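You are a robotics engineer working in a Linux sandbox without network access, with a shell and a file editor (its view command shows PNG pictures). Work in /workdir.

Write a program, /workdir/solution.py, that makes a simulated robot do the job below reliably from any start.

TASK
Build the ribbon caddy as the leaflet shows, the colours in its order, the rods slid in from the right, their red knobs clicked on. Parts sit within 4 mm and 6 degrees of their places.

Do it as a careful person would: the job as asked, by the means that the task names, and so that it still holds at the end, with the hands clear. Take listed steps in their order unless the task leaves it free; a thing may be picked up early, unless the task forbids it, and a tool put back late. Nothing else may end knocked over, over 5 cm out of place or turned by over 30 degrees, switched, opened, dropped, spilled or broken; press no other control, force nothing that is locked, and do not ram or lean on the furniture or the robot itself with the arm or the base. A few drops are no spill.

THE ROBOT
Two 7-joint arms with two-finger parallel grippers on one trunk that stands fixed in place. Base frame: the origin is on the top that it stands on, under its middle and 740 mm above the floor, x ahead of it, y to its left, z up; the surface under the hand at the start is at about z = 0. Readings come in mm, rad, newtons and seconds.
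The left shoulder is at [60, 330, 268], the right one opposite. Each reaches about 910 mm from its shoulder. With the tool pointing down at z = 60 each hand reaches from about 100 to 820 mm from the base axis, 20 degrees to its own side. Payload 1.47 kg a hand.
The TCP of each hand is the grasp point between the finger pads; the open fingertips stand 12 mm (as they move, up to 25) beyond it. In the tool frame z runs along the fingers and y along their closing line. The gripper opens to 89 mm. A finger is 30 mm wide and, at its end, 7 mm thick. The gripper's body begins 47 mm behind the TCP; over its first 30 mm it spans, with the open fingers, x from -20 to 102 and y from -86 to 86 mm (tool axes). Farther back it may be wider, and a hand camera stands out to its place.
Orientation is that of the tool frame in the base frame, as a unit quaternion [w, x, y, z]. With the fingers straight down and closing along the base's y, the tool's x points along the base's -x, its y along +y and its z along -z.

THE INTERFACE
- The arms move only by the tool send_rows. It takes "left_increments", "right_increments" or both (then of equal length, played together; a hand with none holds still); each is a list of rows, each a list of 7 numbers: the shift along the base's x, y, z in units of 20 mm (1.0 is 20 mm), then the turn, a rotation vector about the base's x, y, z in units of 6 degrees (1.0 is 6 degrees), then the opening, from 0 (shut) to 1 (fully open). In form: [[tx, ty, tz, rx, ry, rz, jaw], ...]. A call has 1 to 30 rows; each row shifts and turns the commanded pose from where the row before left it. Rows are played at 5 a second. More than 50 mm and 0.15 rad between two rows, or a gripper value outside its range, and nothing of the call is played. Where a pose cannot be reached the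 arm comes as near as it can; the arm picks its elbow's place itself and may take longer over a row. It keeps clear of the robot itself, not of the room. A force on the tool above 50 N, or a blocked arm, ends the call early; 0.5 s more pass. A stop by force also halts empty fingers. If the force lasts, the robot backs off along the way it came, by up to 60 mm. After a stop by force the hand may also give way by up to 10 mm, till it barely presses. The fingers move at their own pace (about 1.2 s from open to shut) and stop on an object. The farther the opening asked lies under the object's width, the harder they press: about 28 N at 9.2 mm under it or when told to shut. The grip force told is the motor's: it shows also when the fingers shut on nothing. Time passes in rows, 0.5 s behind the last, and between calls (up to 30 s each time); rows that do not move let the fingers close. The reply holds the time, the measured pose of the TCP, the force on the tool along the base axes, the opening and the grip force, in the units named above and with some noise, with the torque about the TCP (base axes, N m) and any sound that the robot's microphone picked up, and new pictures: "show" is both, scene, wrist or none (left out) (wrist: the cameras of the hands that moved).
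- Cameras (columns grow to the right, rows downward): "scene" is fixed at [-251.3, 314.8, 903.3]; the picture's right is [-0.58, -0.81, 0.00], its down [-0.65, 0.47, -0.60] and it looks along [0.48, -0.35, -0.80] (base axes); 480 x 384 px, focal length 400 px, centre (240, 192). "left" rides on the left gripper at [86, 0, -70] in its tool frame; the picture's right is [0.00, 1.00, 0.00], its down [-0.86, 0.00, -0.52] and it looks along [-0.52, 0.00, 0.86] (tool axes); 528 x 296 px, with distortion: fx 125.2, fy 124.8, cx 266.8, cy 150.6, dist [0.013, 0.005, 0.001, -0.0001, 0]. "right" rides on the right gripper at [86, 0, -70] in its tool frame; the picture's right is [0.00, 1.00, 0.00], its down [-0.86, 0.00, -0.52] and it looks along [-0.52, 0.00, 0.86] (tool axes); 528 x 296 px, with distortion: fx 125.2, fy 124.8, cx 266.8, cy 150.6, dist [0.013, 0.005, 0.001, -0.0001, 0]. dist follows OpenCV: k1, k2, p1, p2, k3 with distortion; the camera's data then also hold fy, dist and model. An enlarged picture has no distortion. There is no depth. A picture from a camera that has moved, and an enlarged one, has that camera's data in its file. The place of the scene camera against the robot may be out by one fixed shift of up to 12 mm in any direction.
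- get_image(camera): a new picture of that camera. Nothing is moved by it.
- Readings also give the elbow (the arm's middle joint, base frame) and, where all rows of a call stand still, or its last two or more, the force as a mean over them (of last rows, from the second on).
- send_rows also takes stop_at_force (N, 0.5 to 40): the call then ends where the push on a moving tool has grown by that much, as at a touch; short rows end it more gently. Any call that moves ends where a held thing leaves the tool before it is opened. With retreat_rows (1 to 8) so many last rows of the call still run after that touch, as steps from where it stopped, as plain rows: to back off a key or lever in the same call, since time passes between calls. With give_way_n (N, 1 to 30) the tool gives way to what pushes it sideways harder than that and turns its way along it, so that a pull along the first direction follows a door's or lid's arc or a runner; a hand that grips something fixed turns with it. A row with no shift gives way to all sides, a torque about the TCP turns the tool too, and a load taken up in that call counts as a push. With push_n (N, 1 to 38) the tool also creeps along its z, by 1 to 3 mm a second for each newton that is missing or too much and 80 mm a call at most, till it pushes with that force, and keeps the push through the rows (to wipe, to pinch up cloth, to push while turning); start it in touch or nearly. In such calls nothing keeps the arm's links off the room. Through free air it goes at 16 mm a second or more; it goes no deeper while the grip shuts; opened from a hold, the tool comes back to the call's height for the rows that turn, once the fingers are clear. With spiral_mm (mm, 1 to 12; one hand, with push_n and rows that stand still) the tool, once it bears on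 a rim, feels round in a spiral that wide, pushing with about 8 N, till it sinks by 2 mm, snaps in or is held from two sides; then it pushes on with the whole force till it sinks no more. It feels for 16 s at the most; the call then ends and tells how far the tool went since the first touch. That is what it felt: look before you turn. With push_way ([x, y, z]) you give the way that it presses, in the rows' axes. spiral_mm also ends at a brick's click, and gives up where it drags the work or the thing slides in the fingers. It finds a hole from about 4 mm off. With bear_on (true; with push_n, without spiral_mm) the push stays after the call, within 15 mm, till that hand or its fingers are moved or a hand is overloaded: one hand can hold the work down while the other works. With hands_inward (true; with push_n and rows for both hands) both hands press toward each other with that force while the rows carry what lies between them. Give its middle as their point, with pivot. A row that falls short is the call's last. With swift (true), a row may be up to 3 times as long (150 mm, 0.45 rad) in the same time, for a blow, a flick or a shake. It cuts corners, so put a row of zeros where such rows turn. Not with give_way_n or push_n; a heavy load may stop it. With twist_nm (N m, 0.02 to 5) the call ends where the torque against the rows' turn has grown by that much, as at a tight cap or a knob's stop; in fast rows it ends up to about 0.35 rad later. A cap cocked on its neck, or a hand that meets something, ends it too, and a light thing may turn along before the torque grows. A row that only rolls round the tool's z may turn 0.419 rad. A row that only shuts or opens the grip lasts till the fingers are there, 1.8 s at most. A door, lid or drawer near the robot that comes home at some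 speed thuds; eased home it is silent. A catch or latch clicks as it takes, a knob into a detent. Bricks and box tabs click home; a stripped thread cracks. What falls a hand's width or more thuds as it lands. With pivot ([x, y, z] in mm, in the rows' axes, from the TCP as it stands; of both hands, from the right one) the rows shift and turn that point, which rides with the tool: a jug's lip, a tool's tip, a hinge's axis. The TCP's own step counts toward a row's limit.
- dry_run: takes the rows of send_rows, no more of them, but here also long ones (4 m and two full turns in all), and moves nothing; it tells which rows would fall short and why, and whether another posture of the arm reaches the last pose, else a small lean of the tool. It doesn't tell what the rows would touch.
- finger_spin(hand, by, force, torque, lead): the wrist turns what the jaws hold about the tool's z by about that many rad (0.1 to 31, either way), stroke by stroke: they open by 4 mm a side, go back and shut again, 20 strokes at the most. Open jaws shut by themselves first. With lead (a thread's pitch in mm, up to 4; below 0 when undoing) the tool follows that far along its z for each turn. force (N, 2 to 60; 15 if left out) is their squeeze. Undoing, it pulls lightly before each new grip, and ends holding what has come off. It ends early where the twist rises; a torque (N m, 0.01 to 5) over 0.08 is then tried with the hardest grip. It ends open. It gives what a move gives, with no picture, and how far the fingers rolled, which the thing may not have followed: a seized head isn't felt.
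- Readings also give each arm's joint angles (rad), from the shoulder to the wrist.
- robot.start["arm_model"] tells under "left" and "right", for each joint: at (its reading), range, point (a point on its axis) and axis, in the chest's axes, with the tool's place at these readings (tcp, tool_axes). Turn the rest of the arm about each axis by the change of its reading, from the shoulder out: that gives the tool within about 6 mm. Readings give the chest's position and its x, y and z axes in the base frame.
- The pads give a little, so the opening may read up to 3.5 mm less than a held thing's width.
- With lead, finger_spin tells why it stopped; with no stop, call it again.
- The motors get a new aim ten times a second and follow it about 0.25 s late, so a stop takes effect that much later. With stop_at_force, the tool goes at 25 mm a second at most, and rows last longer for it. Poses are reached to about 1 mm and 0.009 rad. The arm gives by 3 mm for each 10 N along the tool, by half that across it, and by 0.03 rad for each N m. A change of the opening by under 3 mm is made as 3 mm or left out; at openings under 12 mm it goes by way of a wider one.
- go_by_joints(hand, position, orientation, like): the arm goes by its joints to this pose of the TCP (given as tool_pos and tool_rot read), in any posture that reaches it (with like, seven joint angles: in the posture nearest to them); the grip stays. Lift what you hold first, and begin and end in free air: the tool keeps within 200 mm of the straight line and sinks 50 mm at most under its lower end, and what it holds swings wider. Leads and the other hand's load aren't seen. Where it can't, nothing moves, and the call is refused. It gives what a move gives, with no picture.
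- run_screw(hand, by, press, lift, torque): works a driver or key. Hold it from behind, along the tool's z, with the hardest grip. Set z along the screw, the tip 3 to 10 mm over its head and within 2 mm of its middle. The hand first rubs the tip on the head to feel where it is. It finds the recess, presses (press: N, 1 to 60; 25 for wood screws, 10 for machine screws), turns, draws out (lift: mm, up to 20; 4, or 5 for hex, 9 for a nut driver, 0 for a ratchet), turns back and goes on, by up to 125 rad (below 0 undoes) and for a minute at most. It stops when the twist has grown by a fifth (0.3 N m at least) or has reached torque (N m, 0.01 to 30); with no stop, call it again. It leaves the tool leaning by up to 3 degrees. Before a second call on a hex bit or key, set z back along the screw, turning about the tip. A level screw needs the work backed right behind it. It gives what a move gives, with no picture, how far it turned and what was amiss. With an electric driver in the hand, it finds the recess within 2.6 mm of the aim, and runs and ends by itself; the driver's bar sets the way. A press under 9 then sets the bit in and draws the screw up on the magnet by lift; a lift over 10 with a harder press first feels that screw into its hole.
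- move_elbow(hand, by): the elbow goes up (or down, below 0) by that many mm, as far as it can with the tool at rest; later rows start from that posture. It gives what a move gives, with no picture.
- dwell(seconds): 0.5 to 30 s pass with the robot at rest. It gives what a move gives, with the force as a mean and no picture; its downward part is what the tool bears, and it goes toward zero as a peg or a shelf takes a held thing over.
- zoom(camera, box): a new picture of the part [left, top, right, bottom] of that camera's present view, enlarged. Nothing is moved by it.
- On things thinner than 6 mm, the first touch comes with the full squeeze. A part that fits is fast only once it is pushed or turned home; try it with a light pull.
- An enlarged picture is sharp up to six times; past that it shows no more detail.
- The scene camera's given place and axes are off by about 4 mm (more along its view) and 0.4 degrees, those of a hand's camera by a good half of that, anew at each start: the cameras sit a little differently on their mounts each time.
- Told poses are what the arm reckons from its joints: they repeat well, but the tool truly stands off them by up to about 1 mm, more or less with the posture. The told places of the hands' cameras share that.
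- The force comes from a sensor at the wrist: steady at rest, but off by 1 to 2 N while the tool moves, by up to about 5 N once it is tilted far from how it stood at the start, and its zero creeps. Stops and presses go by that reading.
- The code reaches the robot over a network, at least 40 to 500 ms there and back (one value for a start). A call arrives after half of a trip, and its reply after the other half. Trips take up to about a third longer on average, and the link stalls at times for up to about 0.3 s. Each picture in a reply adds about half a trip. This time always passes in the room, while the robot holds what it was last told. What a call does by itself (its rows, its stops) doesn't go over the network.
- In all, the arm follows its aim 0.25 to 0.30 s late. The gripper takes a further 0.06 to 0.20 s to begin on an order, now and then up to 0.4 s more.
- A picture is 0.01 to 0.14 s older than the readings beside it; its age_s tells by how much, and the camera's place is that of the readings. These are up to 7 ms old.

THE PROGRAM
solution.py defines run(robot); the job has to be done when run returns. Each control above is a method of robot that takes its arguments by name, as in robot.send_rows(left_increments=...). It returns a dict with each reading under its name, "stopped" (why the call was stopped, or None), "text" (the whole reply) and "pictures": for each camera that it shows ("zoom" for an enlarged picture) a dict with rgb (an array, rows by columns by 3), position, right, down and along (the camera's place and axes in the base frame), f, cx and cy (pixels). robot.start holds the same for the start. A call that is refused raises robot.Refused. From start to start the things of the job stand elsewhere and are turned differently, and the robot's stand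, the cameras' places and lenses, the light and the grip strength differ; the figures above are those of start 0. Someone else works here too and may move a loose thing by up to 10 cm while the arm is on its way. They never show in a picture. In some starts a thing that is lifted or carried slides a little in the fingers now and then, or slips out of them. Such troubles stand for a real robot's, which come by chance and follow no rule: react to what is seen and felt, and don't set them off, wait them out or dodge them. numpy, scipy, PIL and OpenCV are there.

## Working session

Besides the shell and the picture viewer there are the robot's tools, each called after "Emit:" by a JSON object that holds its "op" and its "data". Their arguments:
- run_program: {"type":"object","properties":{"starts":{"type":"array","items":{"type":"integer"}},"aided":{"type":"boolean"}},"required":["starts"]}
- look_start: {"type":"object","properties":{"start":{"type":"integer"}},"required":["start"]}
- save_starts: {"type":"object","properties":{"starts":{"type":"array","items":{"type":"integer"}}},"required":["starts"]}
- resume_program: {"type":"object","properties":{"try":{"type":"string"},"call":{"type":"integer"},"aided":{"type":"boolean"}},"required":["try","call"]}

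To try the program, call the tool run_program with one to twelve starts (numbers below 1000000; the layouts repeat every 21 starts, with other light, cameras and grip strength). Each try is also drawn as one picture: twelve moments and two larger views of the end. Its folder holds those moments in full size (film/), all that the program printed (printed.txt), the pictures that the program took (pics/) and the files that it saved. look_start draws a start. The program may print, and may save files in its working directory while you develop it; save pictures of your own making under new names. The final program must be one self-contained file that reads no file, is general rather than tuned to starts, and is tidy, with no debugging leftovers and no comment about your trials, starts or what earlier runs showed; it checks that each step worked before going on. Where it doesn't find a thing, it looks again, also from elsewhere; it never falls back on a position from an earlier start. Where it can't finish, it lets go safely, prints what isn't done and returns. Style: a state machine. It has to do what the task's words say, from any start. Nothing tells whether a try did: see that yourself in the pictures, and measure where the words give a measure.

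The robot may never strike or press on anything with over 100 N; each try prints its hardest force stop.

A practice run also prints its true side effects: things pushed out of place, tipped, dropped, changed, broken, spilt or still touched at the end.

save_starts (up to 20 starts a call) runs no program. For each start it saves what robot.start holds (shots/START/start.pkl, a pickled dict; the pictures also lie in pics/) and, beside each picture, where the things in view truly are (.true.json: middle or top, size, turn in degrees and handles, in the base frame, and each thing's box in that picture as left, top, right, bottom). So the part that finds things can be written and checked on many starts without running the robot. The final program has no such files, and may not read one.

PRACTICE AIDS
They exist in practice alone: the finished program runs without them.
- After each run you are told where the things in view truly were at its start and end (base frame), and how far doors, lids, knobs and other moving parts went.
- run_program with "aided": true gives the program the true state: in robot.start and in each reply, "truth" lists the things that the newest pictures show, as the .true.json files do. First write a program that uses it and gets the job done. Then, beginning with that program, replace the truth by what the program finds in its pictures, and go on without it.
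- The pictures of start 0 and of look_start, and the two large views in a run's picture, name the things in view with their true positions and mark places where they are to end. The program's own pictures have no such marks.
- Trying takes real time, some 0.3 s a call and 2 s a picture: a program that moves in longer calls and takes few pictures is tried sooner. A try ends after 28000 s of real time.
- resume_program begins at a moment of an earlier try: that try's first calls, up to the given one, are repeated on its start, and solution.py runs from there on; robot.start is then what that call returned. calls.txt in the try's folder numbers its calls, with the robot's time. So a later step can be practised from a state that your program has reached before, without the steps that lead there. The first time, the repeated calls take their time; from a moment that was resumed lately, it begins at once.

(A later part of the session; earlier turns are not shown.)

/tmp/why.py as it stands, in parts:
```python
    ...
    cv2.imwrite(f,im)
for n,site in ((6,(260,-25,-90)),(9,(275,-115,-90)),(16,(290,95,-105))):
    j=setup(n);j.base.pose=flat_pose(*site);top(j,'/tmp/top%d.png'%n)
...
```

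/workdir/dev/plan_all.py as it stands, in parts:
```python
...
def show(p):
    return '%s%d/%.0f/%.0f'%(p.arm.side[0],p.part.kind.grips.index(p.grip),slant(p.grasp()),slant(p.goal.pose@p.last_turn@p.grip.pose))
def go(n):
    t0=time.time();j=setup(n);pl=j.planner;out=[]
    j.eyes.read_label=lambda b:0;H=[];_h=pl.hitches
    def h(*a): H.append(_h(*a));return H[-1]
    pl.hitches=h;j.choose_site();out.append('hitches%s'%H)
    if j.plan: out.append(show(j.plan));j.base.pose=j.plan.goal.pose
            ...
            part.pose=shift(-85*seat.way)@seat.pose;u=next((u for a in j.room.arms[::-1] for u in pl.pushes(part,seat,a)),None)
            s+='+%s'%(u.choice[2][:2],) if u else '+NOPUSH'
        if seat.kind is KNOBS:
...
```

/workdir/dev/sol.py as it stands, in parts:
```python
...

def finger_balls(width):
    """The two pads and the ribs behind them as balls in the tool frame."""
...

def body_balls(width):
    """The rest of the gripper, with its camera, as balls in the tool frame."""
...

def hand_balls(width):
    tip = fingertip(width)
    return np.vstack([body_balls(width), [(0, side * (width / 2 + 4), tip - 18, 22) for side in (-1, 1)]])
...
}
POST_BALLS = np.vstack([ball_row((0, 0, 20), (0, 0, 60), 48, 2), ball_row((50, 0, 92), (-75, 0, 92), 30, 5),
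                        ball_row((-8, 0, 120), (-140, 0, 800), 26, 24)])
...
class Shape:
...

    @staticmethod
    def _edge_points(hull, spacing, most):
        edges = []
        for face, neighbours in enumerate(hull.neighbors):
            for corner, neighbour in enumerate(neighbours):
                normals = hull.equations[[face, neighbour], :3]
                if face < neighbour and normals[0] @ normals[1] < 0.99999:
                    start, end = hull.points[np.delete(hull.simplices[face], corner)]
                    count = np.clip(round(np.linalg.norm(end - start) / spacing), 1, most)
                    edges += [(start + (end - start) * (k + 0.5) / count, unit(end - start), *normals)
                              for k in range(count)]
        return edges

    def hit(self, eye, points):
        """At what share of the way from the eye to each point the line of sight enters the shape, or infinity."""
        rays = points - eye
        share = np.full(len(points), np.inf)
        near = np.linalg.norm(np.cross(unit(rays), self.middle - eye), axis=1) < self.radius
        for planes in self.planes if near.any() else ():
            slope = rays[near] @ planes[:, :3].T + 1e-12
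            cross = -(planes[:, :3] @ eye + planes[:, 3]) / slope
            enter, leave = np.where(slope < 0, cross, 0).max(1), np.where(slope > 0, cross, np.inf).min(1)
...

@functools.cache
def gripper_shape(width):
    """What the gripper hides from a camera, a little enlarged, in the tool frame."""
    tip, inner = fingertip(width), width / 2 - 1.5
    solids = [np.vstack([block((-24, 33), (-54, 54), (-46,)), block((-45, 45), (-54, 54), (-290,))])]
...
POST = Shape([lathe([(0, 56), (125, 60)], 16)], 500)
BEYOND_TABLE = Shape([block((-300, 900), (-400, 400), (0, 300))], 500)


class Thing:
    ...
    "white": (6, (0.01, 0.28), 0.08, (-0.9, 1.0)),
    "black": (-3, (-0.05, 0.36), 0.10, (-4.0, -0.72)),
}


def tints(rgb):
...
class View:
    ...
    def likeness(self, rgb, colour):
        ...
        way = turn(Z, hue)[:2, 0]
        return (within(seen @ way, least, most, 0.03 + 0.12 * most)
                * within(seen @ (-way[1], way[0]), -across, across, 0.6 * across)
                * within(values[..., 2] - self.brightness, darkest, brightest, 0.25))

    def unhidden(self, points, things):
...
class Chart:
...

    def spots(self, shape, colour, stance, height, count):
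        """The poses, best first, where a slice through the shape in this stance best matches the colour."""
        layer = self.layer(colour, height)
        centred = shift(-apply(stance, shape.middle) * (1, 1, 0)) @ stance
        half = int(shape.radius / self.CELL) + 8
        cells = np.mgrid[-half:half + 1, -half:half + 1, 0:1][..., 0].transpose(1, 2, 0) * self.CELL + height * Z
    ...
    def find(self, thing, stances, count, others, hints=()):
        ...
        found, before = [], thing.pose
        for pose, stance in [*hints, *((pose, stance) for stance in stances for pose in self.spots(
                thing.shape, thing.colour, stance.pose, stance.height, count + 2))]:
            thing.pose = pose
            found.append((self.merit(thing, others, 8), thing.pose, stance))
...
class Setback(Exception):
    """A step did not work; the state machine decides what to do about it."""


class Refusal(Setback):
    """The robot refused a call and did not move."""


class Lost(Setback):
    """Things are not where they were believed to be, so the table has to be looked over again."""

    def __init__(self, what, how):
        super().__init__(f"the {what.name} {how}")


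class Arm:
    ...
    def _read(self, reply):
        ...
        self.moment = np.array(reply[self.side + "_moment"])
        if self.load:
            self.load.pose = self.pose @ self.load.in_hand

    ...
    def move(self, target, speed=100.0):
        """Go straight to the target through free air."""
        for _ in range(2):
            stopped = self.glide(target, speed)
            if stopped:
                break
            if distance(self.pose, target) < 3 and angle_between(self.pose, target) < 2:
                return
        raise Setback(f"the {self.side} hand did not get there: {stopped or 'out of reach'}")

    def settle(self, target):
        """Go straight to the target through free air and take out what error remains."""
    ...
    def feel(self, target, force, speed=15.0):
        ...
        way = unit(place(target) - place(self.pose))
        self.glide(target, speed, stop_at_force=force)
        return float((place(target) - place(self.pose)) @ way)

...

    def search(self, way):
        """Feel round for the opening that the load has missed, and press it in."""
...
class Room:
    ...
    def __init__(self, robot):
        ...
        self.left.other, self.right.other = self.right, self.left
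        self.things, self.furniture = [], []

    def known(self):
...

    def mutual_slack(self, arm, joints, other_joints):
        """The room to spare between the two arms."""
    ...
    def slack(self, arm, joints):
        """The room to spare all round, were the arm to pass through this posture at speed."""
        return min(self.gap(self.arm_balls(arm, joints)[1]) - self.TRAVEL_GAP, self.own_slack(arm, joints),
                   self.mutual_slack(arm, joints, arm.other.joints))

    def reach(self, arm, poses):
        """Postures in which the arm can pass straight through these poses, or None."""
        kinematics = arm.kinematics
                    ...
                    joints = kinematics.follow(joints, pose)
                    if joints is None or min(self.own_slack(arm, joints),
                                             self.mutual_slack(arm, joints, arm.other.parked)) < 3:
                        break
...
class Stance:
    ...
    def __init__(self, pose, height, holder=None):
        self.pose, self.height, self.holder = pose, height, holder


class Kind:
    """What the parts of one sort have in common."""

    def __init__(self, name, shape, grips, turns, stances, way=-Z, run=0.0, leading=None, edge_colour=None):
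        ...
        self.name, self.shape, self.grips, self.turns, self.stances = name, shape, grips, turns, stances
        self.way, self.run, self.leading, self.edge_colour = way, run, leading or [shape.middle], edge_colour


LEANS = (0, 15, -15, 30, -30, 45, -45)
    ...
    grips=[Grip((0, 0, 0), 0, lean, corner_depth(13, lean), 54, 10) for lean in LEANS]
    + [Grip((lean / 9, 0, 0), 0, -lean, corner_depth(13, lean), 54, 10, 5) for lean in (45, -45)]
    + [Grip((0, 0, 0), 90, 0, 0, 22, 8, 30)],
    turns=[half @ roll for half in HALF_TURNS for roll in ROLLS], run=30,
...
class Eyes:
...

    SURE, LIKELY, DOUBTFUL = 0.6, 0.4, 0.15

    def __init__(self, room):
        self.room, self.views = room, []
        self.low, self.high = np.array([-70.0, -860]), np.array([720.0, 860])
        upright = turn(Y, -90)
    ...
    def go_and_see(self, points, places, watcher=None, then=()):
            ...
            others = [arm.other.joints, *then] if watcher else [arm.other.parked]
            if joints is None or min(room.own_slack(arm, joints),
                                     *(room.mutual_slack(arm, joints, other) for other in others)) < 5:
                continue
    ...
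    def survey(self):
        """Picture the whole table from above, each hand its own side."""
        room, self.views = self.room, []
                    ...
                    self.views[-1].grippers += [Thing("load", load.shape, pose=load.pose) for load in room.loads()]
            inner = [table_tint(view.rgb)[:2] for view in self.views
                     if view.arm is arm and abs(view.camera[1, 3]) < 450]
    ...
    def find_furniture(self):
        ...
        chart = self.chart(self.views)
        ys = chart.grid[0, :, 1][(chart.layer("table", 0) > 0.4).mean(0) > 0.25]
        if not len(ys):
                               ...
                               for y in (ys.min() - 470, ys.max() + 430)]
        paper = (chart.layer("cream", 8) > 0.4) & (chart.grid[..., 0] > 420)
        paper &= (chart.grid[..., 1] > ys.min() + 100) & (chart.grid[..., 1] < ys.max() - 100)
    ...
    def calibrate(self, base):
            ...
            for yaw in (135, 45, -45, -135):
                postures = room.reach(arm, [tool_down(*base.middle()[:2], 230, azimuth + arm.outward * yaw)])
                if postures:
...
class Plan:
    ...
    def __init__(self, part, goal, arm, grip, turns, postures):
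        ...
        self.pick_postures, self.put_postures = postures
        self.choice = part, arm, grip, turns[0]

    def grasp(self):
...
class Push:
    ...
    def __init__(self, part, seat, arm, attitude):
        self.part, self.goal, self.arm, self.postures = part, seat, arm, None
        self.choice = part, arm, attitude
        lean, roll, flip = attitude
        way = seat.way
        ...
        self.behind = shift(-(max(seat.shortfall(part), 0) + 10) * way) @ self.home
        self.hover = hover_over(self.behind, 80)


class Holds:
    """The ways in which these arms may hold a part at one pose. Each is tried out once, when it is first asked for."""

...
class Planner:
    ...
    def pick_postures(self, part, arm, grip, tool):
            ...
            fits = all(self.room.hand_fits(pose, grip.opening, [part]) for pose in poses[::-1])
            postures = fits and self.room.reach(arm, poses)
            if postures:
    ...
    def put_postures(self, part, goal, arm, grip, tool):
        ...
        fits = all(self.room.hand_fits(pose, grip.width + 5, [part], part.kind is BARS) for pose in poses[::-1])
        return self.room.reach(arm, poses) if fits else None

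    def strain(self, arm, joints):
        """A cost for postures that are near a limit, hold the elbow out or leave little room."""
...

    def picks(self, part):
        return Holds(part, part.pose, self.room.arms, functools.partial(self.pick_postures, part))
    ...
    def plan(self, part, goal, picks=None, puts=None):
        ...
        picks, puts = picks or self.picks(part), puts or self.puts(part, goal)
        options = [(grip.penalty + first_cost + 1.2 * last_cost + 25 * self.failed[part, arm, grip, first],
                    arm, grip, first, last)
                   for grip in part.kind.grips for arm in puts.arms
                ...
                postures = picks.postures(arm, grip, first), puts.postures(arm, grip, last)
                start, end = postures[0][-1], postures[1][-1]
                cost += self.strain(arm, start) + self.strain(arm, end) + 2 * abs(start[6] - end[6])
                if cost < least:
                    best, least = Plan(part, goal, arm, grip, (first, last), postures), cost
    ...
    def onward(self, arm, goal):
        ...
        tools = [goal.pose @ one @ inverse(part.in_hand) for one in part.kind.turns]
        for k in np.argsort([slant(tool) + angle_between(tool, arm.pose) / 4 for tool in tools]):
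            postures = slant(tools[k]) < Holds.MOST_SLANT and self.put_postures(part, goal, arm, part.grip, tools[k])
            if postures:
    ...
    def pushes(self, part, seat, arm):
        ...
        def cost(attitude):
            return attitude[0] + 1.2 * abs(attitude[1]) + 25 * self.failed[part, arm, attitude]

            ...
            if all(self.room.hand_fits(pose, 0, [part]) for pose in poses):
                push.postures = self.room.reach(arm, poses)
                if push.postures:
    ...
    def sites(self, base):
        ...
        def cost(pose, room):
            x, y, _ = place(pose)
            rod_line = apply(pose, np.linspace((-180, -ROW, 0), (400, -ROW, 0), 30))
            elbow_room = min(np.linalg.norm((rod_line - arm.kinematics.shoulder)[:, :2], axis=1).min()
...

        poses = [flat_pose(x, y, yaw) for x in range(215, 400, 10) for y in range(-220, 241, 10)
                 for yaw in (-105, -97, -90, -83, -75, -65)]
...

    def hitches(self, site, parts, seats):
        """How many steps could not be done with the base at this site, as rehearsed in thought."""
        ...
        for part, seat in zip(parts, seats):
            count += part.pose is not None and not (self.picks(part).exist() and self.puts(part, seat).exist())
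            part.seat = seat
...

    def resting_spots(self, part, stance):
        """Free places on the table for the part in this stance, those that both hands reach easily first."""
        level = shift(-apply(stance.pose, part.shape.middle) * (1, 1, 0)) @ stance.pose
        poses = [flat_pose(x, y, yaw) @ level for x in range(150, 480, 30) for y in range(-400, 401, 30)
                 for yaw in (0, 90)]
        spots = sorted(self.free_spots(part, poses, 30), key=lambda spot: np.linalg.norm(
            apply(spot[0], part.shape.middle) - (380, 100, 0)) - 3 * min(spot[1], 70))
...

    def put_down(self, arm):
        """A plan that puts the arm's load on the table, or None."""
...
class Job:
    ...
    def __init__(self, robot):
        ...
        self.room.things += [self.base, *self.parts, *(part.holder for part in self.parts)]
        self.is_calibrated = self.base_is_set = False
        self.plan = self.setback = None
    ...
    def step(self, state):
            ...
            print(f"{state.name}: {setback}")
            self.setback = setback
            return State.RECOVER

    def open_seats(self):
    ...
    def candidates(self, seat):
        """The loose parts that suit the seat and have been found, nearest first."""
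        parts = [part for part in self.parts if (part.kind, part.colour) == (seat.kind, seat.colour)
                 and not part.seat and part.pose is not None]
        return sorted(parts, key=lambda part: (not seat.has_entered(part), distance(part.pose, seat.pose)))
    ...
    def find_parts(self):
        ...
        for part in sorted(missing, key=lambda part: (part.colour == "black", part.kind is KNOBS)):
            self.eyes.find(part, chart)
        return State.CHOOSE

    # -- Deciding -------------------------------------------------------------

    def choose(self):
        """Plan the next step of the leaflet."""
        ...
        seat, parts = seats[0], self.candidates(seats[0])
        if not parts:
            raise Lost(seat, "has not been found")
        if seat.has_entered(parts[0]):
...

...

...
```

```bash
cd /workdir && cat > /tmp/e4.py <<'EOF'
exec(open('/workdir/dev/ed.py').read())
# keep-off zone
sub('def finger_balls(width):','@functools.cache\ndef finger_balls(width):')
sub('def body_balls(width):','@functools.cache\ndef body_balls(width):')
sub('def hand_balls(width):\n','@functools.cache\ndef hand_balls(width):\n    """The whole gripper, with one ball for each finger."""\n')
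sub('POST_BALLS = np.vstack','''# The robot does not let a gripper into this space round the column of its arm.
GUARD_BALLS = np.vstack([ball_row((17, 0, -213), (9, 0, -186), 72, 3), ball_row((4, 0, -240), (4, 0, -40), 70, 9)])
POST_BALLS = np.vstack''')
between_('''    @staticmethod
    def arm_balls''','    def mutual_slack','''    @staticmethod
    def arm_balls(arm, joints, width=None):
        """The balls of the links, and those of the hand with what it holds."""
        links, tool = arm.kinematics.balls(joints)
        hand = hand_balls(arm.width if width is None else width)
        if arm.load:
            hand = np.vstack([hand, moved_balls(arm.load.in_hand, arm.load.shape.balls)])
        return links, moved_balls(tool, hand)

    def own_slack(self, arm, joints, width):
        """The room to spare between the arm, at this opening, and itself, the post and the things on the table."""
        (links, hand), tool = self.arm_balls(arm, joints, width), arm.kinematics.tool_pose(joints)
        forearm = np.vstack(links[4:])
        gripper = moved_balls(shift(-arm.kinematics.shoulder) @ tool, np.r_[finger_balls(width), body_balls(width)])
        fixed = np.vstack([POST_BALLS, arm.other.kinematics.links[0]])
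        return min(ball_gap(gripper, GUARD_BALLS), ball_gap(hand, links[0]), ball_gap(hand, np.vstack(links[1:4])) - 15,
                   ball_gap(np.vstack(links[5:]), np.vstack(links[:2])) - 15,
                   ball_gap(moved_balls(tool, CAMERA_BALL), forearm) - 15,
                   ball_gap(np.vstack([*links[2:], hand]), fixed) - 20, self.gap(forearm) - 25)

''')
sub('self.TRAVEL_GAP, self.own_slack(arm, joints),','self.TRAVEL_GAP, self.own_slack(arm, joints, arm.width),')
sub('''    def reach(self, arm, poses):
        """Postures in which the arm can pass straight through these poses, or None."""''','''    def reach(self, arm, poses, width):
        """Postures in which the arm can pass straight through these poses at this opening, or None."""''')
sub('min(self.own_slack(arm, joints),\n','min(self.own_slack(arm, joints, width),\n')
sub('min(room.own_slack(arm, joints),\n','min(room.own_slack(arm, joints, arm.width),\n')
sub('room.reach(arm, [tool_down(*base.middle()[:2], 230, azimuth + arm.outward * yaw)])','room.reach(arm, [tool_down(*base.middle()[:2], 230, azimuth + arm.outward * yaw)], arm.width)')
sub('postures = fits and self.room.reach(arm, poses)','postures = fits and self.room.reach(arm, [*poses[:2], part.kind.lift @ tool, tool], grip.opening)')
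sub('return self.room.reach(arm, poses) if fits else None','return self.room.reach(arm, poses, grip.width + 5) if fits else None')
sub('push.postures = self.room.reach(arm, poses)','push.postures = self.room.reach(arm, poses, 0)')
between_('    def strain(','    def picks(','''    def strain(self, arm, postures, width):
        """A cost for postures that are near a limit, hold the elbow out or leave little room."""
        joints, slack = postures[-1], min(self.room.own_slack(arm, joints, width) for joints in postures)
        return (10 * abs(joints[2]) + 30 * max(abs(joints[6]) - 2.4, 0) + 60 * max(joints[3] - 2.9, 0)
                + 8 * max(11 - slack, 0))

''')
sub('''                start, end = postures[0][-1], postures[1][-1]
                cost += self.strain(arm, start) + self.strain(arm, end) + 2 * abs(start[6] - end[6])
''','''                cost += sum(self.strain(arm, end, grip.opening) for end in postures)
                cost += 2 * abs(postures[0][-1][6] - postures[1][-1][6])
''')
sub('''        self.way, self.run, self.leading, self.edge_colour = way, run, leading or [shape.middle], edge_colour
''','''        self.way, self.run, self.leading, self.edge_colour = way, run, leading or [shape.middle], edge_colour
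        self.lift = shift(0, 0, 20 if stances[0].holder else 4)
''')
sub('arm.move(shift(0, 0, 25) @ arm.pose, 40)','arm.move(part.kind.lift @ arm.pose, 40)')
sub('''    + [Grip((lean / 9, 0, 0), 0, -lean, corner_depth(13, lean), 54, 10, 5) for lean in (45, -45)]
    + [Grip((0, 0, 0), 90, 0, 0, 22, 8, 30)],''','''    + [Grip((side * out, 0, 0), 0, -side * lean, corner_depth(13, lean), 54, 10, 30)
       for side in (1, -1) for lean, out in ((30, 11), (45, 6))]
    + [Grip((0, 0, 0), 90, 0, depth, 22, 8, 30 - 2 * depth) for depth in (0, -10)],''')
# failures by end
sub('''        self.choice = part, arm, grip, turns[0]
''','''        self.choices = (part, arm, grip, turns[0]), (goal, arm, grip, turns[1])

    def choice(self):
        """The choice that is to blame if the plan fails now."""
        return self.choices[self.arm.load is self.part]
''')
sub('''        self.part, self.goal, self.arm, self.postures = part, seat, arm, None
        self.choice = part, arm, attitude
''','''        self.part, self.goal, self.arm, self.attitude, self.postures = part, seat, arm, attitude, None
''')
sub('''        self.hover = hover_over(self.behind, 80)
''','''        self.hover = hover_over(self.behind, 80)

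    def choice(self):
        return self.part, self.arm, self.attitude
''')
sub('self.planner.failed[self.plan.choice] += 1','self.planner.failed[self.plan.choice()] += self.setback.blame')
sub('''options = [(grip.penalty + first_cost + 1.2 * last_cost + 25 * self.failed[part, arm, grip, first],
                    arm, grip, first, last)''','''options = [(grip.penalty + first_cost + 1.2 * last_cost + self.failed[part, arm, grip, first]
                    + self.failed[goal, arm, grip, last], arm, grip, first, last)''')
sub('25 * self.failed[part, arm, attitude]','self.failed[part, arm, attitude]')
sub('''        for k in np.argsort([slant(tool) + angle_between(tool, arm.pose) / 4 for tool in tools]):
''','''        for k in np.argsort([slant(tool) + angle_between(tool, arm.pose) / 4 + self.failed[goal, arm, part.grip, k]
                             for k, tool in enumerate(tools)]):
''')
sub('''    """A step did not work; the state machine decides what to do about it."""
''','''    """A step did not work; the state machine decides what to do about it."""

    blame = 12.0  # what it adds to the cost of trying the step in the same way again


class OutOfReach(Setback):
    """An arm could not get to where it was sent."""

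    blame = 80.0

    def __init__(self, arm):
        super().__init__(f"the {arm.side} hand could not reach its aim")
''')
between_('''        for _ in range(2):
            stopped = self.glide(target, speed)''','    def settle(','''        for _ in range(2):
            stopped = self.glide(target, speed)
            if stopped:
                raise Setback(stopped)
            if distance(self.pose, target) < 3 and angle_between(self.pose, target) < 2:
                return
        raise OutOfReach(self)

''')
sub('''        self.glide(target, speed, stop_at_force=force)
''','''        reply = self.play(self.rows(self.pose, target, speed) + self.still_rows(2), stop_at_force=force)
        if "out of reach" in reply["text"]:
            raise OutOfReach(self)
''')
between_('''        if self.load:
            rise = CARRY_HEIGHT - self.load.lowest()''','    def search(','''        rise = CARRY_HEIGHT - (self.load.lowest() if self.load else self.pose[2, 3] - 30)
        if rise < 5:
            return
        if not self.load and self.opening < self.width - 3:
            self.set_opening(self.width + 6)
        top = shift(0, 0, rise) @ self.pose if self.load else hover_over(self.pose, rise)
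        try:
            self.move(top, 50.0)
        except OutOfReach:
            self.move(shift(0.5 * rise * unit((place(top) - self.kinematics.shoulder) * (1, 1, 0))) @ top, 50.0)

''')
# wall, search limits, burnt-out white
sub('''BEYOND_TABLE = Shape([block((-300, 900), (-400, 400), (0, 300))], 500)
''','''BEYOND_TABLE = Shape([block((-300, 900), (-400, 400), (0, 300))], 500)
WALL = Shape([block((0, 300), (-1200, 1200), (0, 1200))], 5000)
''')
between_('''        ys = chart.grid[0, :, 1][(chart.layer''','        paper = (chart.layer("cream"','''        table = chart.layer("table", 0) > 0.4
        xs, ys = chart.grid[table.mean(1) > 0.15, 0, 0], chart.grid[0, table.mean(0) > 0.25, 1]
        if not len(xs) or not len(ys):
            raise Setback("the table was not recognised")
        self.low, self.high = np.array([xs.min(), ys.min()]), np.array([xs.max() - 100, ys.max()])
        self.room.furniture = [Thing("beyond the table", BEYOND_TABLE, pose=shift(0, y))
                               for y in (ys.min() - 470, ys.max() + 430)]
        self.room.furniture.append(Thing("wall", WALL, pose=shift(xs.max() - 10, 0)))
''')
sub('np.array([720.0, 860])','np.array([760.0, 860])')
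sub('''        return (within(seen @ way, least, most, 0.03 + 0.12 * most)
                * within(seen @ (-way[1], way[0]), -across, across, 0.6 * across)
                * within(values[..., 2] - self.brightness, darkest, brightest, 0.25))
''','''        like = (within(seen @ way, least, most, 0.03 + 0.12 * most)
                * within(seen @ (-way[1], way[0]), -across, across, 0.6 * across)
                * within(values[..., 2] - self.brightness, darkest, brightest, 0.25))
        return np.maximum(like, within(rgb.min(-1), 240, np.inf, 10)) if colour in BURN_OUT else like
''')
sub('''    "black": (-3, (-0.05, 0.36), 0.10, (-4.0, -0.72)),
}
''','''    "black": (-3, (-0.05, 0.36), 0.10, (-4.0, -0.72)),
}
BURN_OUT = ("white", "cream")  # in strong light these lose their tint
''')
sub('''    def spots(self, shape, colour, stance, height, count):
        """The poses, best first, where a slice through the shape in this stance best matches the colour."""
        layer = self.layer(colour, height)
        centred = shift(-apply(stance, shape.middle) * (1, 1, 0)) @ stance
''','''    def spots(self, thing, stance, count, others):
        """The poses, best first, where a slice through the thing in this stance best matches its colour."""
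        shape, height, centred = thing.shape, stance.height, stance.centred(thing.shape)
        layer = self.layer(thing.colour, height)
        for other in others:
            if other.colour and other is not thing:
                corners = (other.corners() - self.grid[0, 0])[:, 1::-1] / self.CELL
                cv2.fillConvexPoly(layer, cv2.convexHull(corners.round().astype(np.int32)), 0)
''')
sub('''        for pose, stance in [*hints, *((pose, stance) for stance in stances for pose in self.spots(
                thing.shape, thing.colour, stance.pose, stance.height, count + 2))]:
''','''        guesses = [(pose, stance) for stance in stances for pose in self.spots(thing, stance, count + 2, others)]
        for pose, stance in [*hints, *guesses]:
''')
sub('''        self.pose, self.height, self.holder = pose, height, holder
''','''        self.pose, self.height, self.holder = pose, height, holder

    def centred(self, shape):
        """The pose that has the shape in this stance with its middle above the origin."""
        return shift(-apply(self.pose, shape.middle) * (1, 1, 0)) @ self.pose
''')
sub('''        level = shift(-apply(stance.pose, part.shape.middle) * (1, 1, 0)) @ stance.pose
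        poses = [flat_pose(x, y, yaw) @ level for x in range(150, 480, 30) for y in range(-400, 401, 30)
                 for yaw in (0, 90)]
''','''        poses = [flat_pose(x, y, yaw) @ stance.centred(part.shape)
                 for x in range(150, 480, 30) for y in range(-400, 401, 30) for yaw in (0, 90)]
''')
# surveys from elsewhere
sub('self.room, self.views = room, []','self.room, self.views, self.surveys = room, [], 0')
between_('''        """Picture the whole table from above''','            inner = [table_tint','''        """Picture the whole table from above, each hand its own side, and each time from other places."""
        room, self.views = self.room, []
        aside = apply(turn(Z, 110 * self.surveys), (35 * (self.surveys > 0), 0, 0))[:2]
        self.surveys += 1
        for arm in room.arms:
            out = arm.outward
            for x, y in [(360, 690), *np.add(self.STATIONS, aside)]:
                postures = room.reach(arm, [tool_down(x, out * (y - 86), 370, out * 90)], arm.width)
                if postures and (not arm.load or room.route(arm, postures[0])):
                    room.travel(arm, postures[0])
                    arm.rest()
                    self.views.append(arm.look([(x, out * (y + 125), 0), (x, out * (y - 350), 0)], 1.0))
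                    self.views[-1].grippers += [Thing("load", load.shape, pose=load.pose) for load in room.loads()]
''')
sub('''    SURE, LIKELY, DOUBTFUL = 0.6, 0.4, 0.15
''','''    SURE, LIKELY, DOUBTFUL = 0.6, 0.4, 0.15
    STATIONS = ((230, 570), (400, 440), (290, 310), (190, 170), (400, 130), (240, 20))
''')
sub('''            self.setback = setback
            return State.RECOVER''','''            self.setback = setback
            self.knows_table &= not isinstance(setback, Lost)
            return State.RECOVER''')
sub('self.is_calibrated = self.base_is_set = False','self.is_calibrated = self.knows_table = self.base_is_set = False')
sub('''            self.eyes.find(part, chart)
        return State.CHOOSE''','''            self.eyes.find(part, chart)
        for part in missing:
            if part.pose is None:
                raise Lost(part, "was not found")
        self.knows_table = True
        return State.CHOOSE''')
sub('''        if not parts:
            raise Lost(seat, "has not been found")
''','')
sub('''        """The loose parts that suit the seat and have been found, nearest first."""
        parts = [part for part in self.parts if (part.kind, part.colour) == (seat.kind, seat.colour)
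                 and not part.seat and part.pose is not None]''','''        """The loose parts that suit the seat, nearest first."""
        parts = [part for part in self.parts if (part.kind, part.colour) == (seat.kind, seat.colour) and not part.seat]''')
sub('count += part.pose is not None and not (','count += not (')
sub('return State.SURVEY if isinstance(self.setback, Lost) or not self.is_calibrated else State.CHOOSE','return State.CHOOSE if self.knows_table else State.SURVEY')
EOF
python3 /tmp/e4.py && sed -i 's/u.choice\[2\]\[:2\]/u.attitude[:2]/' dev/plan_all.py && python3 - <<'EOF'
s=open('/workdir/dev/plan_all.py').read()
s=s.replace("slant(p.goal.pose@p.last_turn@p.grip.pose))\n","slant(p.goal.pose@p.last_turn@p.grip.pose))+''.join('{%s%.0f}'%(k,v) for k,e in zip('ab',(p.pick_postures,p.put_postures)) for v in [min(ROOM[0].own_slack(p.arm,q,p.grip.opening) for q in e)] if v<10)\nROOM=[0]\n").replace("pl=j.planner;out=[]","pl=j.planner;out=[];ROOM[0]=j.room")
open('/workdir/dev/plan_all.py','w').write(s)
EOF
for n in 22 23 25 27 28 30 32 37; do python3 - <<EOF
import pickle,shutil
L=pickle.load(open('runs/031_start$n/layout.pkl','rb'))
if all(p is not None for _,_,p in L[1]): shutil.copy('runs/031_start$n/layout.pkl','dev/layouts/%d.pkl'%($n%21))
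EOF
done; ls dev/layouts; python3 build.py && (python3 dev/plan_all.py 1,11,6,2 > /tmp/pa1.txt 2>&1 &) ; python3 dev/plan_all.py 7,9,19 ; cat /tmp/pa1.txt
```

```text
0.pkl
1.pkl
10.pkl
11.pkl
16.pkl
17.pkl
19.pkl
2.pkl
3.pkl
4.pkl
5.pkl
6.pkl
7.pkl
8.pkl
9.pkl
7 hitches[0] r2/0/0 [ 285. -110.] -90 (21s) r2/15/15 r2/15/15 r0/0/0 r0/0/0 r2/21/15 r0/0/0 r0/0/0 l0/0/0 r0/15/0 l0/0/0 r7/33/30(20s) r0/0/0 r0/0/0+(0,0) r0/0/15+(15,0) r9/0/0>l7/45/45(24s) r9/0/0>l7/45/47(19s) l15/0/0 l15/0/0 90s
9 hitches[0] r3/0/0 [ 285. -110.] -90 (29s) l0/0/0 r0/0/0 r0/0/0 l0/0/0 r0/15/0 l0/0/0 r0/0/0 l0/0/0 r0/0/0 l0/0/0 r0/15/0 l0/0/0 r0/0/0+(0,0) r0/0/15+(15,0) r2/30/30{a4}>l7/45/45(42s) r3/0/0>l2/30/60(20s) l15/0/0 l15/0/0 98s
19 hitches[0] r1/0/0 [ 335. -120.] -90 (22s) r2/15/15 r2/15/15 r0/0/0 l0/0/0 l2/21/15(5s) l0/0/0 r0/15/0 l0/0/0 l0/15/0 l0/0/0 r4/33/30(13s) l0/0/0 r0/0/0+(0,0) r0/0/0+(0,0) l7/45/45 r9/0/0>l2/30/61(15s) r15/0/0 l15/0/0 62s
1 hitches[0] r3/0/0 [315.  20.] -90 (31s) r1/15/15 r2/15/15 r0/15/0 l0/0/0 r12/30/0(12s) l0/0/0 r0/15/0 l0/0/0 r1/21/15 l0/0/0 l11/30/0(9s) l0/0/0 r2/0/0+(0,0) r2/0/15+(0,0) l7/45/45 l6/60/33 l15/0/0 l15/0/0 70s
11 hitches[1, 0] r3/0/0 [215.  40.] -83 (25s) r0/0/0 l2/15/15 l2/15/15 l0/0/0 l1/15/15 l0/0/0 r0/0/0 l0/0/0 l0/15/0 r11/0/0 l2/15/15 l0/0/0 r0/0/0+(0,0) r0/0/15+(15,0) l6/60/33 FAIL(frontknob)(21s) l15/0/0 l3/15/15{b8} 59s
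6 hitches[0] l2/0/0 [225. -50.] -83 (18s) l0/0/0 l0/0/0 r0/15/0 l0/0/0 r0/15/0 l0/0/0 r0/0/0 l11/0/0 r0/15/0 l0/0/0 r0/15/0 l0/0/0 r2/0/0+(0,0) r2/0/15+(15,0) l2/30/61(6s) r3/0/0>l6/60/33(23s) r1/0/0 l15/0/0 53s
2 hitches[0] l3/0/0 [265. 180.] -90 (17s) l2/15/15 r0/0/0 l0/15/0 l0/0/0 l0/15/0 l0/0/0 l1/21/15 l2/15/15 l1/15/15 l0/0/0 l0/0/0 l0/0/0 r2/0/0+(0,0) r0/0/15+(0,0) l7/45/45(6s) l7/45/47(10s) l15/0/0 l5/15/15 44s
```

```bash
cd /workdir && cat > /tmp/e5.py <<'EOF'
exec(open('/workdir/dev/ed.py').read())
sub('''        gripper = moved_balls(shift(-arm.kinematics.shoulder) @ tool, np.r_[finger_balls(width), body_balls(width)])
''','''        gripper = moved_balls(tool, np.vstack([finger_balls(width), body_balls(width)]))
''')
sub('ball_gap(gripper, GUARD_BALLS)','ball_gap(gripper, self.guards)')
sub('''        self.things, self.furniture = [], []
''','''        self.guards = np.vstack([moved_balls(shift(arm.kinematics.shoulder), GUARD_BALLS) for arm in self.arms])
        self.things, self.furniture = [], []
''')
sub('round the column of its arm.','round the column of an arm.')
EOF
python3 /tmp/e5.py; python3 build.py; cat > /tmp/why3.py <<'EOF'
exec(open('/tmp/why.py').read().split("for n,site")[0])
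j=setup(11);j.base.pose=flat_pose(215,40,-83);top(j,'/tmp/m.png')
for p,s in zip(j.parts[:15],j.seats): p.seat=s
p=j.parts[15];pl=j.planner
for site in ((215,40,-83),(225,20,-90),(235,20,-90),(215,10,-83),(235,30,-97)):
  j.base.pose=flat_pose(*site);H=pl.puts(p,j.seats[15]);a=j.room.left
  print(site,'room',[r for _,r in pl.free_spots(j.base,[j.base.pose],-100)],[(gi,k,round(slant(t)),round(min(j.room.own_slack(a,q,29) for q in H.postures(a,g,k)))) for gi,g in enumerate(KNOBS.grips) for k,t in H.tools[g].items() if H.postures(a,g,k)])
j=setup(11)
print([(place(s.pose)[:2],round(heading(s.pose[:3,0]))) for s in j.planner.sites(j.base)])
EOF
python3 /tmp/why3.py
```

```text
(215, 40, -83) room [-4.246961000000049] [(0, 21, 52, 30), (0, 22, 41, 13), (0, 23, 33, 6), (1, 21, 60, 6), (4, 1, 15, 9), (4, 23, 15, 46), (10, 23, 15, 16)]
(225, 20, -90) room [-4.246960999999999] [(0, 21, 52, 69), (0, 22, 41, 40), (0, 23, 33, 30), (1, 21, 60, 51), (1, 22, 52, 21), (1, 23, 47, 13), (2, 22, 64, 12), (2, 23, 61, 5), (4, 1, 15, 39), (4, 2, 30, 21), (4, 3, 45, 10), (4, 23, 15, 56), (6, 21, 52, 40), (6, 22, 41, 34), (6, 23, 33, 26), (7, 21, 60, 13), (7, 22, 52, 12), (7, 23, 47, 12), (10, 1, 15, 12), (10, 23, 15, 56)]
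(235, 20, -90) room [-4.246960999999999] [(0, 0, 30, 9), (0, 21, 52, 78), (0, 22, 41, 50), (0, 23, 33, 40), (1, 21, 60, 61), (1, 22, 52, 31), (1, 23, 47, 23), (2, 0, 60, 7), (2, 22, 64, 21), (2, 23, 61, 6), (4, 2, 30, 19), (4, 3, 45, 9), (4, 4, 60, 7), (4, 23, 15, 63), (6, 0, 30, 9), (6, 21, 52, 50), (6, 22, 41, 43), (6, 23, 33, 36), (7, 21, 60, 23), (7, 22, 52, 22), (7, 23, 47, 22), (10, 23, 15, 63)]
(215, 10, -83) room [-4.246961000000049] [(0, 21, 52, 43), (0, 22, 41, 24), (0, 23, 33, 18), (1, 21, 60, 13), (1, 22, 52, 6), (4, 1, 15, 12), (4, 23, 15, 65), (10, 23, 15, 27)]
(235, 30, -97) room [-4.246961000000049] [(0, 0, 30, 35), (0, 20, 64, 91), (0, 21, 52, 90), (0, 22, 41, 82), (0, 23, 33, 25), (1, 0, 45, 30), (1, 21, 60, 83), (1, 22, 52, 70), (1, 23, 47, 21), (2, 0, 60, 14), (2, 22, 64, 57), (2, 23, 61, 32), (4, 23, 15, 77), (6, 0, 30, 35), (6, 20, 64, 90), (6, 21, 52, 85), (6, 22, 41, 78), (6, 23, 33, 25), (7, 21, 60, 58), (7, 22, 52, 58), (7, 23, 47, 21), (10, 1, 15, 45), (10, 23, 15, 78)]
[(array([215.,  20.]), -83), (array([215.,  40.]), -83), (array([215.,  60.]), -83), (array([225.,  20.]), -90), (array([225.,  40.]), -90), (array([225.,  60.]), -90), (array([235.,  50.]), -97), (array([235.,  70.]), -97), (array([225.,  30.]), -97), (array([215.,  50.]), -97), (array([215.,  70.]), -97), (array([235.,  30.]), -105), (array([235.,  60.]), -105), (array([215.,  60.]), -105), (array([215.,  30.]), -105)]
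```

View /tmp/m.png

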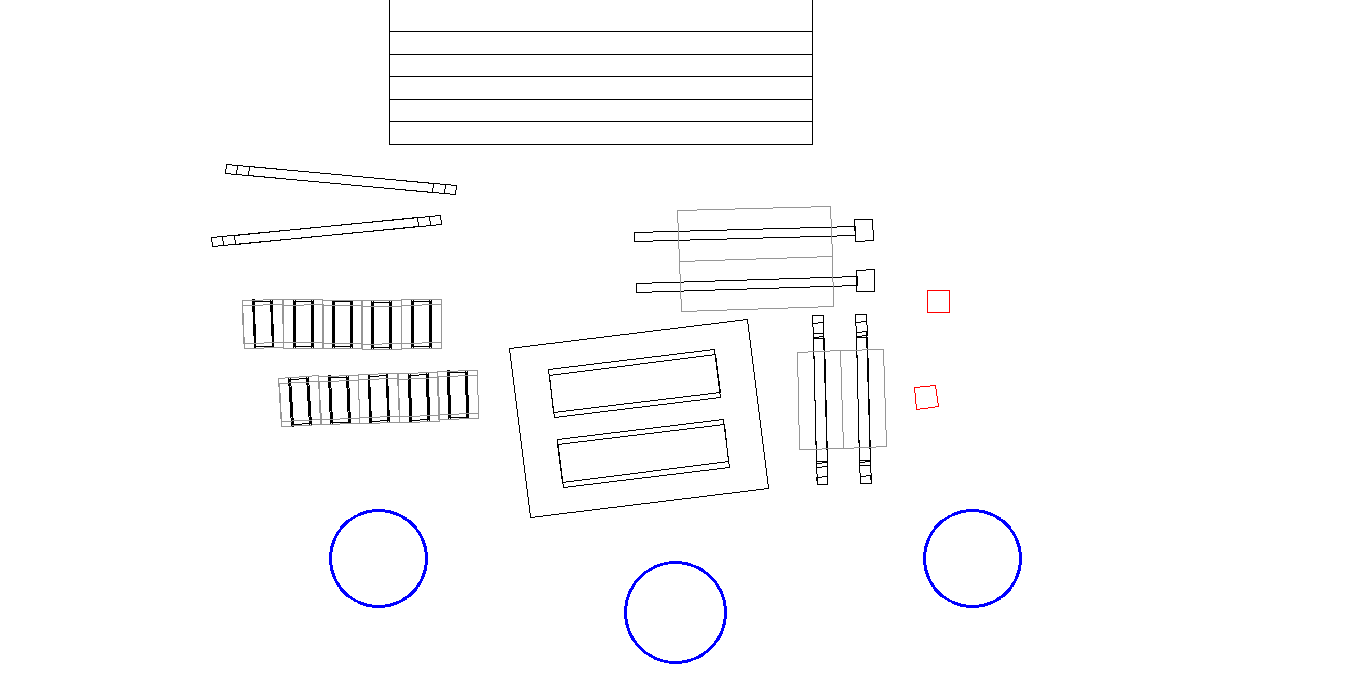

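```bash
cd /workdir && cat > /tmp/e6.py <<'EOF'
exec(open('/workdir/dev/ed.py').read())
between_('    def hitches(','    def resting_spots','')
between_('            rod_line = apply(','        poses = [flat_pose(x, y, yaw) for x in range(215','''            rod_line = apply(pose, np.linspace((-260, -ROW, 0), (400, -ROW, 0), 30))
            cramp = sum(max(170 - np.linalg.norm((rod_line - arm.kinematics.shoulder)[:, :2], axis=1).min(), 0) ** 2
                        for arm in self.room.arms)
            return (abs(x - 345) / 3 + abs(y - 20) / 8 + abs(wrap(heading(pose[:3, 1]))) + 2 * max(35 - room, 0)
                    + cramp / 10 + 35 * (pose is not base.pose))

''')
sub('''    def put_down(self, arm):''','''    def first_move(self, parts, seat):
        """A plan that takes one of the parts to the seat, or else to a place on the way there, or None."""
        return next(filter(None, (make(part, seat) for make in (self.plan, self.relay) for part in parts)), None)

    def put_down(self, arm):''')
sub('''        plans = (make(part, seat) for make in (planner.plan, planner.relay) for part in parts)
        self.plan = next(filter(None, plans), None)
''','''        self.plan = planner.first_move(parts, seat)
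''')
sub('planner.hitches(site, self.parts, self.seats)','self.rehearse(site)')
sub('''    # -- Fetching a part''','''    def rehearse(self, site):
        """How many steps would be left undone with the base at this site, as tried in thought."""
        present, self.base.pose = self.base.pose, site.pose
        for seat in self.seats:
            plan = self.planner.first_move(self.candidates(seat), seat)
            if not plan:
                break
            plan.part.seat = seat
        undone, self.base.pose = len(self.open_seats()), present
        for part in self.parts:
            part.seat = None
        return undone

    # -- Fetching a part''')
EOF
python3 /tmp/e6.py; sed -i 's/_h=pl.hitches/_h=j.rehearse/; s/pl.hitches=h/j.rehearse=h/' dev/plan_all.py; python3 build.py && (python3 dev/plan_all.py 11,6,2,8,16,1 > /tmp/pa1.txt 2>&1 &) ; timeout 570 python3 dev/plan_all.py 7,19,3,18,10,4 ; cat /tmp/pa1.txt
```

```text
7 hitches[0] r2/0/0 [ 285. -110.] -90 (59s) r2/15/15 r2/15/15 r0/0/0 r0/0/0 r2/21/15 r0/0/0 r0/0/0 l0/0/0 r0/15/0 l0/0/0 l12/45/0{a6}(14s) r0/0/0 r0/0/0+(0,0) r0/0/15+(15,0) r9/0/0>l7/45/45(14s) r9/0/0>l7/45/47(15s) l15/0/0 l15/0/0 106s
19 hitches[0] r1/0/0 [ 335. -120.] -90 (40s) r2/15/15 r2/15/15 r0/0/0 l0/0/0 l2/21/15 l0/0/0 r0/15/0 l0/0/0 l0/15/0 l0/0/0 r7/30/30(11s) l0/0/0 r0/0/0+(0,0) r0/0/0+(0,0) l7/45/45 r9/0/0>l2/30/61(15s) r15/0/0 l15/0/0 74s
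3 hitches[0] r1/0/0 [265. 130.] -97 (18s) r0/0/0 l0/0/0 l1/15/15 l0/0/0 l2/15/15 l0/0/0 l1/15/15 l1/15/15 l0/15/0 r0/0/0 l0/0/0 l0/0/0 l0/0/0+(0,0) r4/15/21+(0,0) l7/45/45 l7/45/47 l15/0/0 l15/0/0 32s
18 hitches[0] l3/0/0 [275. 140.] -90 (26s) r0/0/0 l0/0/0 l12/30/0(5s) l0/0/0 l0/15/0 l0/0/0 l11/30/0 l2/15/15 l2/15/15 l0/0/0 l0/15/0 l0/0/0 r2/0/0+(0,0) r0/0/15+(0,0) l7/45/45 l7/45/47 l15/0/0 l15/0/0 46s
10 hitches[0] l3/0/0 [275.  70.] -90 (32s) r0/0/0 r0/0/0 r1/21/15 l0/0/0 l1/15/15 l0/0/0 r0/15/0 l0/0/0 l2/21/15{a9} l0/0/0 l0/15/0 l0/0/0 r0/0/0+(0,0) r0/0/15+(0,0) l7/45/45 l7/45/47 l1/0/0 l15/0/0 51s
4 hitches[0] r2/0/0 [315. -80.] -97 (38s) r2/15/15 r2/15/15 r0/0/0 l0/0/0 r0/15/0 r0/0/0 r0/0/0 l0/0/0 r0/15/0 l0/0/0 r0/15/0 r0/0/0 r2/0/0+(0,0) r2/0/15+(15,0) r9/0/0>l7/45/45(17s) r9/0/0>l7/45/45(15s) l1/0/0 l15/0/0 73s
11 hitches[0] r3/0/0 [225.  10.] -90 (25s) l0/0/0 l2/15/15 l1/15/15 l0/0/0 l1/15/15 l0/0/0 r0/0/0 l0/0/0 l0/15/0 l0/0/0 l0/15/0 l0/0/0 r0/0/15+(0,0) r5/15/33+(15,0) l7/45/47 l6/60/33 l15/0/0 l3/15/15{b5} 39s
6 hitches[0] l2/0/0 [225. -60.] -83 (27s) l0/0/0 l0/0/0 r0/15/0 l0/0/0 r0/15/0 l0/0/0 r0/0/0 l11/0/0 r0/15/0 l0/0/0 r0/15/0 l0/0/0 r2/0/0+(0,0) r2/0/15+(15,0) l7/45/52 r3/0/0>l6/60/33(15s) r1/0/0 l15/0/0 50s
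2 hitches[0] l3/0/0 [275. 180.] -97 (20s) r0/0/0 r0/0/0 l0/15/0 l0/0/0 l0/15/0 l0/0/0 l1/21/15 l2/15/15 l1/15/15 l0/0/0 l0/0/0 l0/0/0 r2/0/0+(0,0) r2/0/15+(0,0) l7/45/45 l7/45/45 l15/0/0 l5/15/15 34s
8 hitches[0] l3/0/0 [265.  90.] -90 (19s) r0/0/0 l0/0/0 l1/15/15 l0/0/0 l2/21/15 l0/0/0 l0/15/0 l0/0/0 r1/21/15 l0/0/0 l0/15/0 l0/0/0 r2/0/0+(0,0) r0/0/15+(0,0) l7/45/45 l2/30/64 l1/0/0 l15/0/0 33s
16 hitches[0] l0/0/0 [295. 100.] -97 (13s) l0/0/0 l0/0/0 l0/15/0 l0/0/0 l0/0/0 l0/0/0 l0/15/0 l0/0/0 l0/0/0 l0/0/0 l0/0/0 l0/0/0 r2/0/0+(0,0) r2/0/15+(0,0) l7/45/45 l7/45/45 l15/0/0 l15/0/0 22s
1 hitches[0] r3/0/0 [315.  20.] -90 (35s) r1/15/15 r2/15/15 r0/15/0 l0/0/0 r12/30/0(8s) l0/0/0 r0/15/0 l0/0/0 r12/30/0(8s) l0/0/0 l11/30/0(5s) l0/0/0 r2/0/0+(0,0) r2/0/15+(0,0) l7/45/45 l6/60/33 l15/0/0 l15/0/0 65s
```

```bash
cd /workdir && grep -A17 'reel.*grip 9' runs/029_*/log.txt runs/031_*/log.txt | grep 'PLAN\|measure\|feel\|!!\|truth\|slide' | sed 's/runs\/0//; s/.log.txt//' | cut -c1-200 | head -50; python3 - <<'EOF'
import re,glob,collections
import numpy as np
S=collections.defaultdict(list)
for f in glob.glob('/workdir/runs/031_*/log.txt'):
    kind=None
    for l in open(f):
        m=re.match(r'\[\d+ \d+s\] (\w+)',l)
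        if m: st=m[1]
        m=re.match(r'  PLAN (.*?) \[',l)
        if m: kind=m[1] if m[1] in('black reel','white reel') else m[1].split()[-1]
        m=re.match(r'   measure base ([\d.]+) (\[.*?\]) part ([\d.]+) fill ([\d.]+) \[(.*?)\]',l)
        if m: t=np.array(m[5].split(),float);S[st,kind if st!='INSPECT' else ''].append([float(m[1]),float(m[3]),float(m[4]),np.linalg.norm(t[:3]),np.linalg.norm(t[3:])])
        m=re.match(r'   confirm (.*?) ([\d.]+) fill ([\d.]+) \[(.*?)\]',l)
        if m: t=np.array(m[4].split(),float);S[st+'c',kind].append([1,float(m[2]),float(m[3]),np.linalg.norm(t[:3]),np.linalg.norm(t[3:])])
for k in sorted(S):
    a=np.array(S[k]);print(k,len(a),'min base %.2f part %.2f fill %.2f'%tuple(a.min(0)[:3]),'move med %.1f max %.1f, deg max %.1f'%(np.median(a[:,3]),a[:,3].max(),a[:,4].max()))
EOF
```

```text
29_start0:  PLAN blue reel [122.  44.  31.] -> blue reel [343. -55.  51.] right grip 9 slant 0/0 [ 1.41  0.04  0.    2.58 -0.    0.53  1.29] [ 0.77  0.02  0.    2.51 -0.    0.61  0.77]
29_start0-   feel right 8 N short 0.0 off [ 0.28  0.15 -0.03 -0.01  0.11  0.03] F [ 0.1  0.3 -0.1] w 30.0
29_start0-   feel right 6 N short 0.9 off [ 0.81  0.74 -0.9   0.15  0.48  0.06] F [-0.2  0.2 -0.3] w 21.8
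29_start0-   measure base 0.92 [-0.27 -1.11 -0.44  0.05  0.02  0.07] part 0.87 fill 0.92 [-0.03 -0.1  -0.41  3.36  0.08 -0.01] rel [-74.77  44.95  89.69] d [21, 22]
29_start0-   feel right 5 N short 9.9 off [ 1.63 -0.16 -9.78  0.04 -0.07  0.38] F [ 1.5 -1.3  0.7] w 21.8
29_start0-   TEXT 182 send_rows stopped in row 10 (right hand): it sank and bears again, or is held from two sides; the commanded pose is now the measured one ['the right tool went since the first tou
29_start0-  !! LOWER the blue reel stopped 4 mm short
29_start0:  PLAN black reel [128.   0.  31.] -> black reel [ 344. -208.   52.] right grip 9 slant 15/0 [ 1.24 -0.    0.    2.61  0.38  0.69  0.82] [ 0.41 -0.25  0.    2.8   0.    0.59  0.4 ]
29_start0-   feel right 8 N short 0.5 off [ 0.27  1.25 -0.54 -0.1  -0.08  0.17] F [0.2 0.3 0.2] w 29.6
29_start0-   feel right 6 N short 0.2 off [-0.37 -0.15 -0.2   0.08 -0.01  0.12] F [ 0.1 -0.1  0. ] w 21.8
29_start0-   slide search cpu 3 [ 0.97  1.73  4.08 -8.6   0.14 -0.22]
29_start0-   measure base 0.80 [ 0.42 -1.55 -0.84  0.04 -0.02  0.03] part 0.85 fill 0.96 [-0.    0.33  0.61  0.42  0.1  -0.02] rel [76.82 44.78 94.91] d [60, 61]
29_start0-  !! ALIGN the black reel has slid in the fingers
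29_start0-   feel right 5 N short 18.0 off [ -6.78   0.05 -16.72   0.12  -0.04   0.01] F [-0.3 -0.3  1.3] w 21.8
('ALIGN', 'bar') 6 min base 0.90 part 0.87 fill 0.58 move med 0.4 max 1.3, deg max 0.1
('ALIGN', 'black reel') 6 min base 0.95 part 0.85 fill 0.52 move med 0.1 max 0.3, deg max 0.1
('ALIGN', 'knob') 8 min base 0.94 part 0.59 fill 0.66 move med 0.5 max 0.9, deg max 0.1
('ALIGN', 'panel') 14 min base 0.83 part 0.92 fill 0.95 move med 0.7 max 1.1, deg max 0.2
('ALIGN', 'reel') 48 min base 0.77 part 0.80 fill 0.89 move med 0.1 max 0.7, deg max 0.2
('ALIGN', 'rod') 10 min base 0.90 part 0.85 fill 0.56 move med 0.2 max 0.4, deg max 0.4
('ALIGN', 'white reel') 6 min base 0.97 part 0.95 fill 0.99 move med 0.1 max 0.3, deg max 0.0
('ALIGNc', 'bar') 6 min base 1.00 part 0.91 fill 0.50 move med 1.1 max 1.6, deg max 0.1
('ALIGNc', 'black reel') 6 min base 1.00 part 0.96 fill 0.93 move med 0.6 max 1.3, deg max 0.2
('ALIGNc', 'knob') 17 min base 1.00 part 0.97 fill 0.62 move med 0.7 max 1.7, deg max 0.5
('ALIGNc', 'panel') 14 min base 1.00 part 0.93 fill 0.90 move med 0.6 max 1.6, deg max 0.1
('ALIGNc', 'reel') 48 min base 1.00 part 0.80 fill 0.77 move med 0.5 max 1.5, deg max 0.2
('ALIGNc', 'rod') 10 min base 1.00 part 0.87 fill 0.66 move med 0.5 max 1.1, deg max 0.3
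('ALIGNc', 'white reel') 6 min base 1.00 part 0.95 fill 0.89 move med 0.4 max 0.6, deg max 0.1
('APPROACHc', 'bar') 12 min base 1.00 part 0.91 fill 0.73 move med 0.6 max 1.9, deg max 0.3
('APPROACHc', 'base') 18 min base 1.00 part 0.93 fill 0.91 move med 0.4 max 0.8, deg max 0.1
('APPROACHc', 'black reel') 13 min base 1.00 part 0.09 fill 0.75 move med 0.5 max 8.8, deg max 2.0
('APPROACHc', 'knob') 38 min base 1.00 part 0.90 fill 0.57 move med 0.4 max 2.3, deg max 3.2
('APPROACHc', 'panel') 28 min base 1.00 part 0.98 fill 0.99 move med 0.3 max 0.8, deg max 0.4
('APPROACHc', 'reel') 112 min base 1.00 part 0.03 fill 0.66 move med 0.5 max 7.8, deg max 1.8
('APPROACHc', 'rod') 20 min base 1.00 part 0.43 fill 0.83 move med 0.5 max 2.0, deg max 0.3
('APPROACHc', 'white reel') 12 min base 1.00 part 0.23 fill 0.62 move med 0.3 max 1.9, deg max 2.8
('INSPECT', '') 54 min base 0.90 part 0.62 fill 0.54 move med 1.3 max 3.6, deg max 1.6
('SET_DOWNc', 'base') 7 min base 1.00 part 0.99 fill 0.97 move med 0.8 max 2.0, deg max 0.5
('SET_DOWNc', 'knob') 8 min base 1.00 part 0.94 fill 0.91 move med 1.0 max 2.1, deg max 0.5
('VERIFY', 'bar') 6 min base 0.85 part 0.94 fill 0.92 move med 0.6 max 1.1, deg max 0.9
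('VERIFY', 'black reel') 6 min base 0.91 part 0.77 fill 0.73 move med 0.4 max 1.3, deg max 2.1
('VERIFY', 'knob') 8 min base 0.98 part 0.98 fill 0.97 move med 1.8 max 2.7, deg max 0.4
('VERIFY', 'panel') 14 min base 0.92 part 0.99 fill 0.99 move med 0.7 max 4.7, deg max 1.8
('VERIFY', 'reel') 48 min base 0.86 part 0.73 fill 0.91 move med 0.8 max 1.4, deg max 0.9
('VERIFY', 'rod') 10 min base 0.88 part 0.94 fill 0.93 move med 1.1 max 1.6, deg max 0.7
('VERIFY', 'white reel') 6 min base 0.95 part 0.89 fill 0.90 move med 1.1 max 1.3, deg max 0.6
```

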